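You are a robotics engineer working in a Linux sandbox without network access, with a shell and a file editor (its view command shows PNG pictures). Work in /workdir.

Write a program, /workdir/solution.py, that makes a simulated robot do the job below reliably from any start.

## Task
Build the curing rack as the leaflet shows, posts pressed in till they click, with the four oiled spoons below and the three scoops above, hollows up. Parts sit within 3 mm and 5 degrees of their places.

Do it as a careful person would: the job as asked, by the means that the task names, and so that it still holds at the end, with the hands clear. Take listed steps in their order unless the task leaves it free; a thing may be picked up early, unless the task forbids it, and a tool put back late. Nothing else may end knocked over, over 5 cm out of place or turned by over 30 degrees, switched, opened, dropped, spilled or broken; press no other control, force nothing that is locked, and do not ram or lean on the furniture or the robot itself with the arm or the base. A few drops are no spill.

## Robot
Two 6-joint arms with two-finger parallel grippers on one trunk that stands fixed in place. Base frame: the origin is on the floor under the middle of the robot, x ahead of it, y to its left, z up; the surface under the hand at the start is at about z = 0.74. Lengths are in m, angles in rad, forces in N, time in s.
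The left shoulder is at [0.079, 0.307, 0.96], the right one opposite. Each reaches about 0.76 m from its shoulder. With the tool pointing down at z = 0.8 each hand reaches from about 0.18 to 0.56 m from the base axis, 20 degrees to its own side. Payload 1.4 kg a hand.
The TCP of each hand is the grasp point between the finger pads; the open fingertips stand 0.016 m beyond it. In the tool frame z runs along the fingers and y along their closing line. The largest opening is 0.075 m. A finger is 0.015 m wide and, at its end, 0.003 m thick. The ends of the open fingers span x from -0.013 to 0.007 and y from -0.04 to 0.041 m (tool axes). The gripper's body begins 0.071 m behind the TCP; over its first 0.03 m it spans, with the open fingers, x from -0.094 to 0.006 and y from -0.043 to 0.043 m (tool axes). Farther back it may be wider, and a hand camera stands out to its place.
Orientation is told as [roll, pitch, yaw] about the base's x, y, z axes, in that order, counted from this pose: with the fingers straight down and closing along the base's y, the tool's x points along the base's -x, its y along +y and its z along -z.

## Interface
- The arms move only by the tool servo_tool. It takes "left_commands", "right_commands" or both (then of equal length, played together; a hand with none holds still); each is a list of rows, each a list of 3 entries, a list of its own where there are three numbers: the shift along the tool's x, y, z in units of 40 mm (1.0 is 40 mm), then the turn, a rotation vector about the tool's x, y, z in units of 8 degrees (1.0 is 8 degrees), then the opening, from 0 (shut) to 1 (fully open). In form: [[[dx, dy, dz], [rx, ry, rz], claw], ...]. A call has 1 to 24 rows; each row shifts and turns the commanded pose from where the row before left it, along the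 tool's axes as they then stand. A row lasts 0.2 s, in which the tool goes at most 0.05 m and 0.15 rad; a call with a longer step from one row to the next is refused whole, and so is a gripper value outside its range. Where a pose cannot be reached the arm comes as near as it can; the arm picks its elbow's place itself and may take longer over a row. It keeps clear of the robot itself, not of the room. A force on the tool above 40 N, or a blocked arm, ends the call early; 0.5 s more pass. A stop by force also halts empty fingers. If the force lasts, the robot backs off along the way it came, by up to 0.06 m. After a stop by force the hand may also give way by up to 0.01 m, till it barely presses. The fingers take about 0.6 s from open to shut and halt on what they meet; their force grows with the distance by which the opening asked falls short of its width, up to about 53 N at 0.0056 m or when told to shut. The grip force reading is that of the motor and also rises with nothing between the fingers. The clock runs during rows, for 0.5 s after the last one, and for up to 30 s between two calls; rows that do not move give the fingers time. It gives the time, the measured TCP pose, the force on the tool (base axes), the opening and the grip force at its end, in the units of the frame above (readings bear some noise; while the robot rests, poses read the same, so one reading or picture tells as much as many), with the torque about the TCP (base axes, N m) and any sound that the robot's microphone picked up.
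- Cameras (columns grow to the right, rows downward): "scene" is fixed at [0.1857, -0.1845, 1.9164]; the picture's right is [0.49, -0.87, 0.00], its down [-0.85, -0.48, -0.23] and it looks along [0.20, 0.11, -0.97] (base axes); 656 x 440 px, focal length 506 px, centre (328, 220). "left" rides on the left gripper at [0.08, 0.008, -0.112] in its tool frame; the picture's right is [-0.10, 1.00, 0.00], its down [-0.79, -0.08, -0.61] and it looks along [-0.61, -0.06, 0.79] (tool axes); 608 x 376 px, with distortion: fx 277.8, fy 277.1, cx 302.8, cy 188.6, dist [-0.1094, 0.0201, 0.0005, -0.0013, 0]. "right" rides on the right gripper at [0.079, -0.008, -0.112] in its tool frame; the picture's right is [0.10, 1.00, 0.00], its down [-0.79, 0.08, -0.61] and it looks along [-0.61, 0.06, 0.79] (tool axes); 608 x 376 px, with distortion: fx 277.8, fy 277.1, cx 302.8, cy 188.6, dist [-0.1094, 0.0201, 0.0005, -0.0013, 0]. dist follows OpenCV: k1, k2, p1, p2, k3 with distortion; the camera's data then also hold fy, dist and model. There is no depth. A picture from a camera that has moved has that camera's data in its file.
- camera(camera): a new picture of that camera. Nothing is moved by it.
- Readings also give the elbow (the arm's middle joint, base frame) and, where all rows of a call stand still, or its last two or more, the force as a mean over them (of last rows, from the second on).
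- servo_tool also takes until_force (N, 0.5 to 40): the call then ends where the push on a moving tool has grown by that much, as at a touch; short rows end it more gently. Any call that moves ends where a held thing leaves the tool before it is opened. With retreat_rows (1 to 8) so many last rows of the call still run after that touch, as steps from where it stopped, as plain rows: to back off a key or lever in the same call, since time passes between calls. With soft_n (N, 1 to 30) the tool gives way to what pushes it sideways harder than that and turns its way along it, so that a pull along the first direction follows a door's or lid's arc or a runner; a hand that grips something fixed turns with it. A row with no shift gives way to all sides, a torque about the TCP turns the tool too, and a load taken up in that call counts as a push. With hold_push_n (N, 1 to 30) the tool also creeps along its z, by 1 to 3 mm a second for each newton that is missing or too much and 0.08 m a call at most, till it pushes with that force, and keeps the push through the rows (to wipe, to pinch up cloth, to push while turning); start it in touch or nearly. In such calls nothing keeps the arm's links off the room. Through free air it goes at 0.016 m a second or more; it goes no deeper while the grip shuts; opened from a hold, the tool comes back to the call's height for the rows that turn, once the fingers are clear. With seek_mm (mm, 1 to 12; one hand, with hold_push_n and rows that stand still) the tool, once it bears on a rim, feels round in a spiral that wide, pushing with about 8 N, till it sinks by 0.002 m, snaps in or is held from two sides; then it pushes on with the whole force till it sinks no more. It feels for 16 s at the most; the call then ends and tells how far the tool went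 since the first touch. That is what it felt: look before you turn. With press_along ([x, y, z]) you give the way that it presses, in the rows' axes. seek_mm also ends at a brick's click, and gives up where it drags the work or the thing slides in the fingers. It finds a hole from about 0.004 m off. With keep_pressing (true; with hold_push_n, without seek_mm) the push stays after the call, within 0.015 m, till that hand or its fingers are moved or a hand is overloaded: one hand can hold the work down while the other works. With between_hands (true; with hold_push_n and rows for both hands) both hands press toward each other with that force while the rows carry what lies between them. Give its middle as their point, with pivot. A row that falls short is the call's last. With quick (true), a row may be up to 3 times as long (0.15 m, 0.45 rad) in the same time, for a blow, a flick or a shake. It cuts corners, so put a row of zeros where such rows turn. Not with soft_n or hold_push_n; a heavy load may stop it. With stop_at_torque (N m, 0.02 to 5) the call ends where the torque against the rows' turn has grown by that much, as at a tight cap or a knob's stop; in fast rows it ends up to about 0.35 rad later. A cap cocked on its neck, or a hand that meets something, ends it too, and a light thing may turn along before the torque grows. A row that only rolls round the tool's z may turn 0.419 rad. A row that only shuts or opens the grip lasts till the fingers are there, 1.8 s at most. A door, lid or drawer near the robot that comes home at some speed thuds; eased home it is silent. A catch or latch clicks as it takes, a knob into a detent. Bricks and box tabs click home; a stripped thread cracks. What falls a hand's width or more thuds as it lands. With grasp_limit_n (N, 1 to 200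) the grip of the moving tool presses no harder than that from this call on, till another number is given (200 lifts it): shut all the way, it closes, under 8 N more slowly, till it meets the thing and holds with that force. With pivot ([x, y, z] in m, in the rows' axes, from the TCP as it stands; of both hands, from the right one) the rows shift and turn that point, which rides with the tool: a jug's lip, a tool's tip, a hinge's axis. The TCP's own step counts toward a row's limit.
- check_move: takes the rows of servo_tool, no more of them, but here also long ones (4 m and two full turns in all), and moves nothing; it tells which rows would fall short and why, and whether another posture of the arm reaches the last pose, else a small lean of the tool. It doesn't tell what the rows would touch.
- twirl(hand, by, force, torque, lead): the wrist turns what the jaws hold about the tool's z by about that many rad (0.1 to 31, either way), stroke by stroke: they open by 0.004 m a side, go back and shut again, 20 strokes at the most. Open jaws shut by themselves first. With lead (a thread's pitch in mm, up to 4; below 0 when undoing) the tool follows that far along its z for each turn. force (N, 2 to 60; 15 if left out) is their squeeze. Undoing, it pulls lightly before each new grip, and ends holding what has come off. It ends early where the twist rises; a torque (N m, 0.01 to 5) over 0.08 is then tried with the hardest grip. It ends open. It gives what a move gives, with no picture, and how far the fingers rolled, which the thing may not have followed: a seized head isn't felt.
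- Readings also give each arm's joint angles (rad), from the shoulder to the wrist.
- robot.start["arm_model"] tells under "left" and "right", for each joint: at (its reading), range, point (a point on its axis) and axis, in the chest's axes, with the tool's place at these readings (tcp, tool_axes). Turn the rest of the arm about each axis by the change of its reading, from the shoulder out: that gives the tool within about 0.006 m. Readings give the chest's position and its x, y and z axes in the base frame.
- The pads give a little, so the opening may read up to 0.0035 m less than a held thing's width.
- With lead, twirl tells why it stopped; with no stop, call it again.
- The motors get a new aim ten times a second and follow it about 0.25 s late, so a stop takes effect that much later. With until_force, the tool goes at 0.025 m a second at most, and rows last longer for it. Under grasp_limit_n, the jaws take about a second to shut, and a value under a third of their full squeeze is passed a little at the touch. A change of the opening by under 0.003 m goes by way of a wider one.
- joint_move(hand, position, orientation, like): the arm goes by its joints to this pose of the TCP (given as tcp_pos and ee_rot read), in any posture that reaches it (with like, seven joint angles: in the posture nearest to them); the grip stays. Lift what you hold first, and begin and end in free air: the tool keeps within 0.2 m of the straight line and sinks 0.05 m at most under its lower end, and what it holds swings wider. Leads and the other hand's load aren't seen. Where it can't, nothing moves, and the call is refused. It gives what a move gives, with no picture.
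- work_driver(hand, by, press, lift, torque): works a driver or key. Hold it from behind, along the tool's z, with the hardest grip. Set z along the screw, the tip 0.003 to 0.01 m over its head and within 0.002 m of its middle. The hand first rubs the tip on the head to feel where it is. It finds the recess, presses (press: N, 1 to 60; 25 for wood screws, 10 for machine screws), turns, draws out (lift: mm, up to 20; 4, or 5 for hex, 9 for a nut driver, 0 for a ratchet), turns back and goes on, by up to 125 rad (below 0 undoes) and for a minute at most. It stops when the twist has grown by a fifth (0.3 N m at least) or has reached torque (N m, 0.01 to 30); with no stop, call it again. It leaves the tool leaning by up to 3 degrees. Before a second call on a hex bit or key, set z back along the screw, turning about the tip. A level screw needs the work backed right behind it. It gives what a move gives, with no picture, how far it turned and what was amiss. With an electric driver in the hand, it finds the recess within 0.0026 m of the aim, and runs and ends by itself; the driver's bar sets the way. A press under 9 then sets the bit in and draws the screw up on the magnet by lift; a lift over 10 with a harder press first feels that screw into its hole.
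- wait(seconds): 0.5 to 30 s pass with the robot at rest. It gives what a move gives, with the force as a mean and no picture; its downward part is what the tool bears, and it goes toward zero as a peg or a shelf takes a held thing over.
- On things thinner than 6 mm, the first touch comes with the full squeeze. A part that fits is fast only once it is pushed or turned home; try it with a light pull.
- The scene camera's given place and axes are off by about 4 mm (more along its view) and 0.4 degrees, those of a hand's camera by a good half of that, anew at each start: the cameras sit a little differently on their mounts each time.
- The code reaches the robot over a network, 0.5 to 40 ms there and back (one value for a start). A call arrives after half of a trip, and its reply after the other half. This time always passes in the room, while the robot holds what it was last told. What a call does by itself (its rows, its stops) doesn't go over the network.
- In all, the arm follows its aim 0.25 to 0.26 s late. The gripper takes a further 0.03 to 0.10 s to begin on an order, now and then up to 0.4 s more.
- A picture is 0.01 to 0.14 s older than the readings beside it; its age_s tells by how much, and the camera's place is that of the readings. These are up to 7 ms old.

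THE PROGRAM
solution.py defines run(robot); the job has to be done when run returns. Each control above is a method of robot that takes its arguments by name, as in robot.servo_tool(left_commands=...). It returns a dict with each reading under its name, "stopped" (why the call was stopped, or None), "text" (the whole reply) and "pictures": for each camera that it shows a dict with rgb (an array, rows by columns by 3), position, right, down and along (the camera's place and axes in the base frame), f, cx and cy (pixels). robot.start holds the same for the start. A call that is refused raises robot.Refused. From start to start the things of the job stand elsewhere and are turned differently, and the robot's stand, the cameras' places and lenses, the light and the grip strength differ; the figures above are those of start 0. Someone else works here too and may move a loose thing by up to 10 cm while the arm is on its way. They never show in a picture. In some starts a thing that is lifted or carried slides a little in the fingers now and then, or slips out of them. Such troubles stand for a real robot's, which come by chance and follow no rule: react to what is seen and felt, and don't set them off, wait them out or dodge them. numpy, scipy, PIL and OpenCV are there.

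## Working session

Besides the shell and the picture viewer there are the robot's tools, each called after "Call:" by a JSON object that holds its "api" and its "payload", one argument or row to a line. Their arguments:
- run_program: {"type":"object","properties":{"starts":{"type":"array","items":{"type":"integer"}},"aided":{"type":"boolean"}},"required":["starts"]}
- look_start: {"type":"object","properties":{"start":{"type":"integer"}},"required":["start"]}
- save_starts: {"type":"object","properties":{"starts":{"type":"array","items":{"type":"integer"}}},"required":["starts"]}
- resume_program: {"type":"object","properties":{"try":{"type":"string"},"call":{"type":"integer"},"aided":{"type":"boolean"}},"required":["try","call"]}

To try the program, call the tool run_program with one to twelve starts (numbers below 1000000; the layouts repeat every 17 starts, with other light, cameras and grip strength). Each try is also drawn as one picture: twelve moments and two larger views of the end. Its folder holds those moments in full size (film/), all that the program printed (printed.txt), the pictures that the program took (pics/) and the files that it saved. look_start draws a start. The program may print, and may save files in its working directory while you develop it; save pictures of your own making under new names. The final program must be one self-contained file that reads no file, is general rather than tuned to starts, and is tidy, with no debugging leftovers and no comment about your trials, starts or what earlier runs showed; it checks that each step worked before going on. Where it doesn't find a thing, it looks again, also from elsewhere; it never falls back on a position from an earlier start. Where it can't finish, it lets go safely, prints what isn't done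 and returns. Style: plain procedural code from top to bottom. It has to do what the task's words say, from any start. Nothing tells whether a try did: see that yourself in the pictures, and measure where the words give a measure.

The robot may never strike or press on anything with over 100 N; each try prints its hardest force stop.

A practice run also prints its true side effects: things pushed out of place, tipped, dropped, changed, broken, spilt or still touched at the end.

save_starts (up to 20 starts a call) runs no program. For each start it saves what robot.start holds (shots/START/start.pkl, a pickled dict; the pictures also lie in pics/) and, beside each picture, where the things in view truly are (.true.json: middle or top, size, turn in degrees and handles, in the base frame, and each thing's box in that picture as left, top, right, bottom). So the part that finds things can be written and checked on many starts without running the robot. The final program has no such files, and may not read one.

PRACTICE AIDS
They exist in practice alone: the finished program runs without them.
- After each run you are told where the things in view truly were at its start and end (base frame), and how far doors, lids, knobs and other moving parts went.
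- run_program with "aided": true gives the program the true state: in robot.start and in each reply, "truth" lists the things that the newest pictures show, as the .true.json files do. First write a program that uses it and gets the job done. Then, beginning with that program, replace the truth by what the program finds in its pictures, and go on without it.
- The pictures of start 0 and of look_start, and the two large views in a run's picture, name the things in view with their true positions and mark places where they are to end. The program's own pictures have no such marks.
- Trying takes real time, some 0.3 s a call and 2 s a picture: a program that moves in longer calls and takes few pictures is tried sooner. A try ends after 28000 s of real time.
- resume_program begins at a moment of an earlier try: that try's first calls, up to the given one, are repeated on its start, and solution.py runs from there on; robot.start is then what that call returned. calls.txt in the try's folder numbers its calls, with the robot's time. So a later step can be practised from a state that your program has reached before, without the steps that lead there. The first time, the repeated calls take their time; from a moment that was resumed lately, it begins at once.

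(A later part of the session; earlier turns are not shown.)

View /workdir/runs/031_start185/film.png

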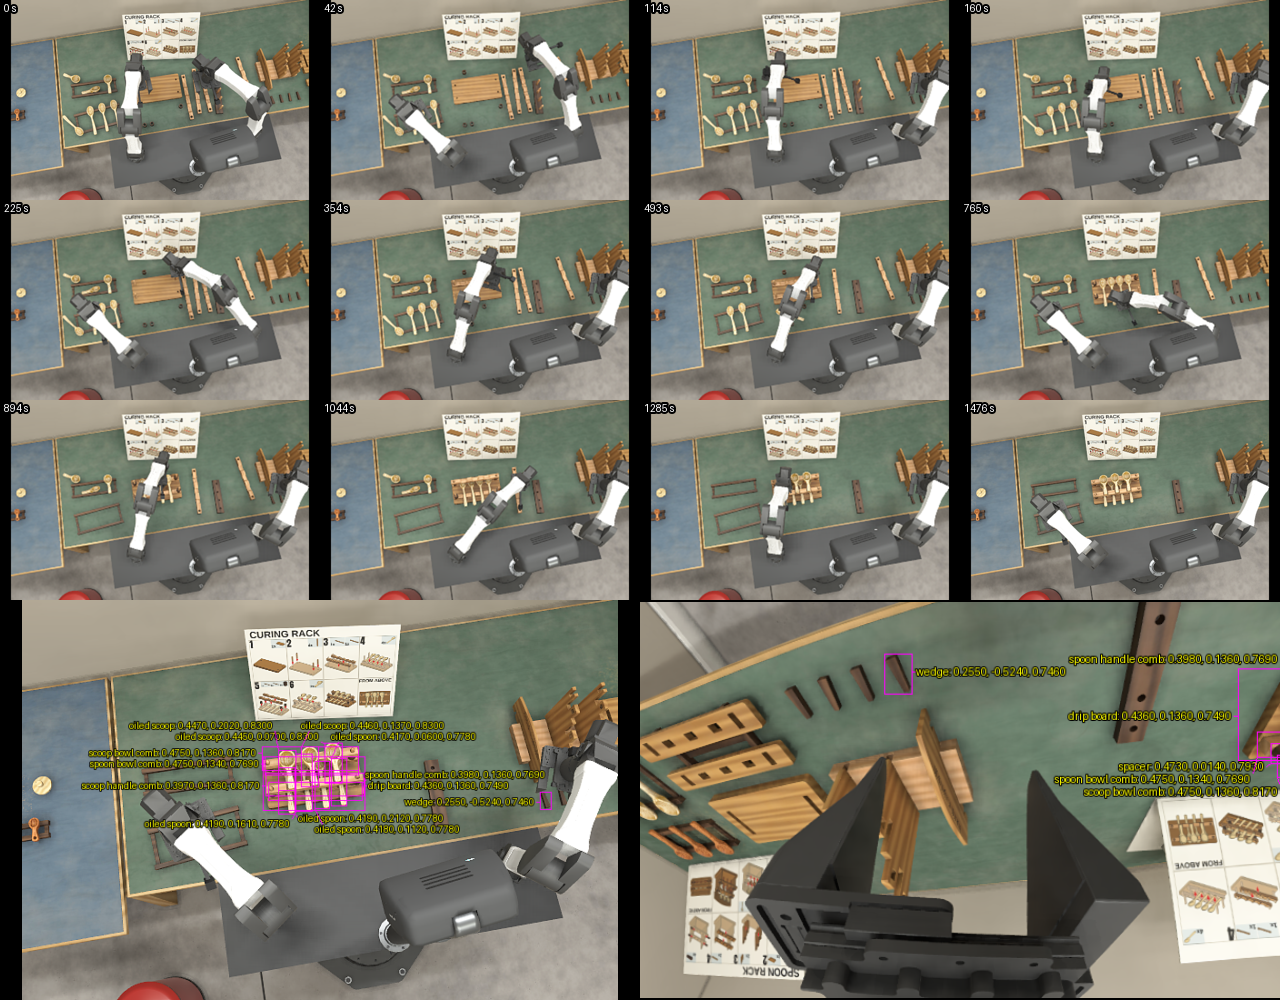

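View /workdir/v/last.png

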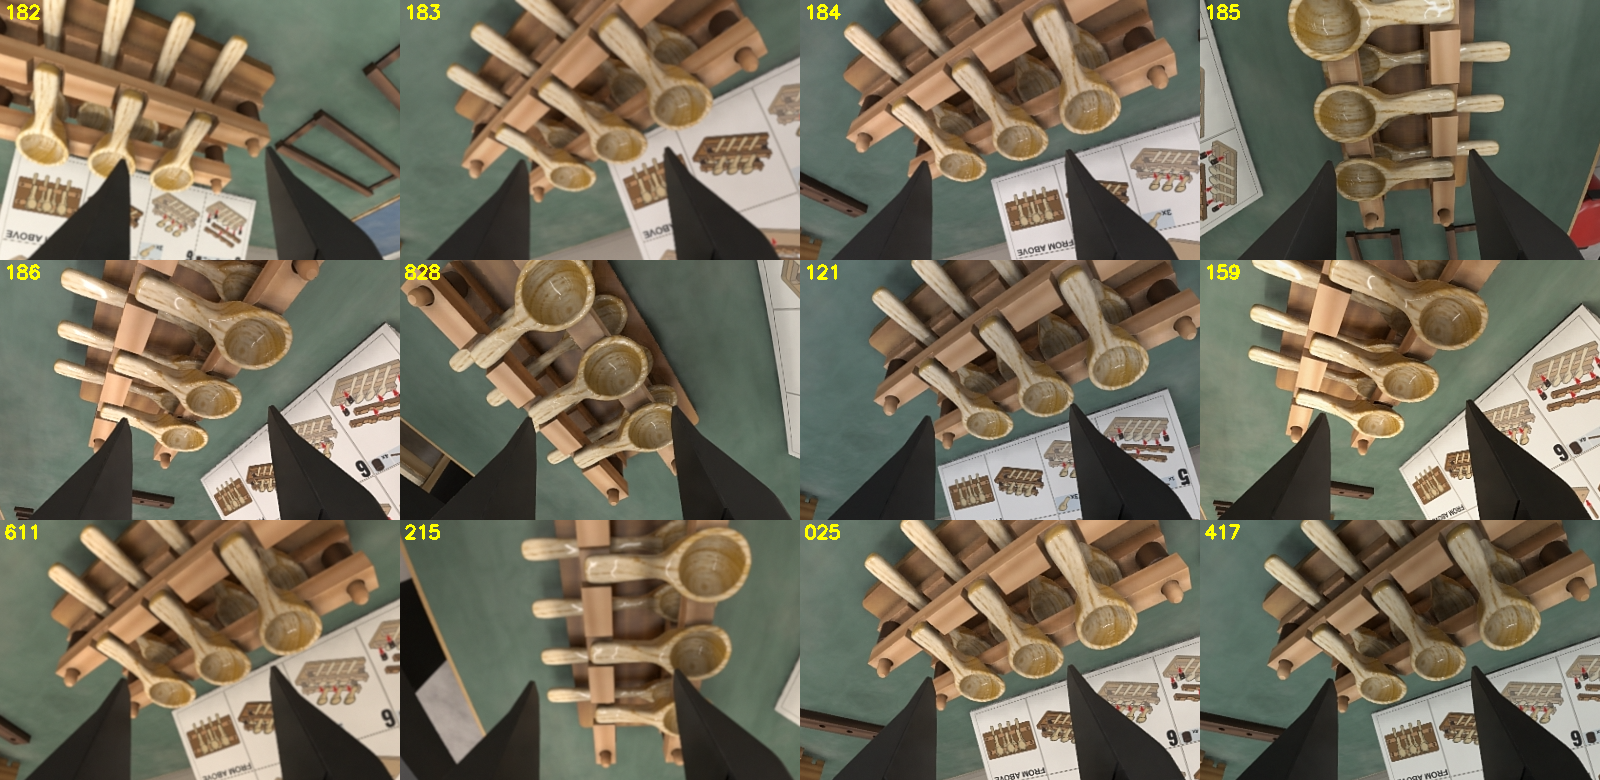

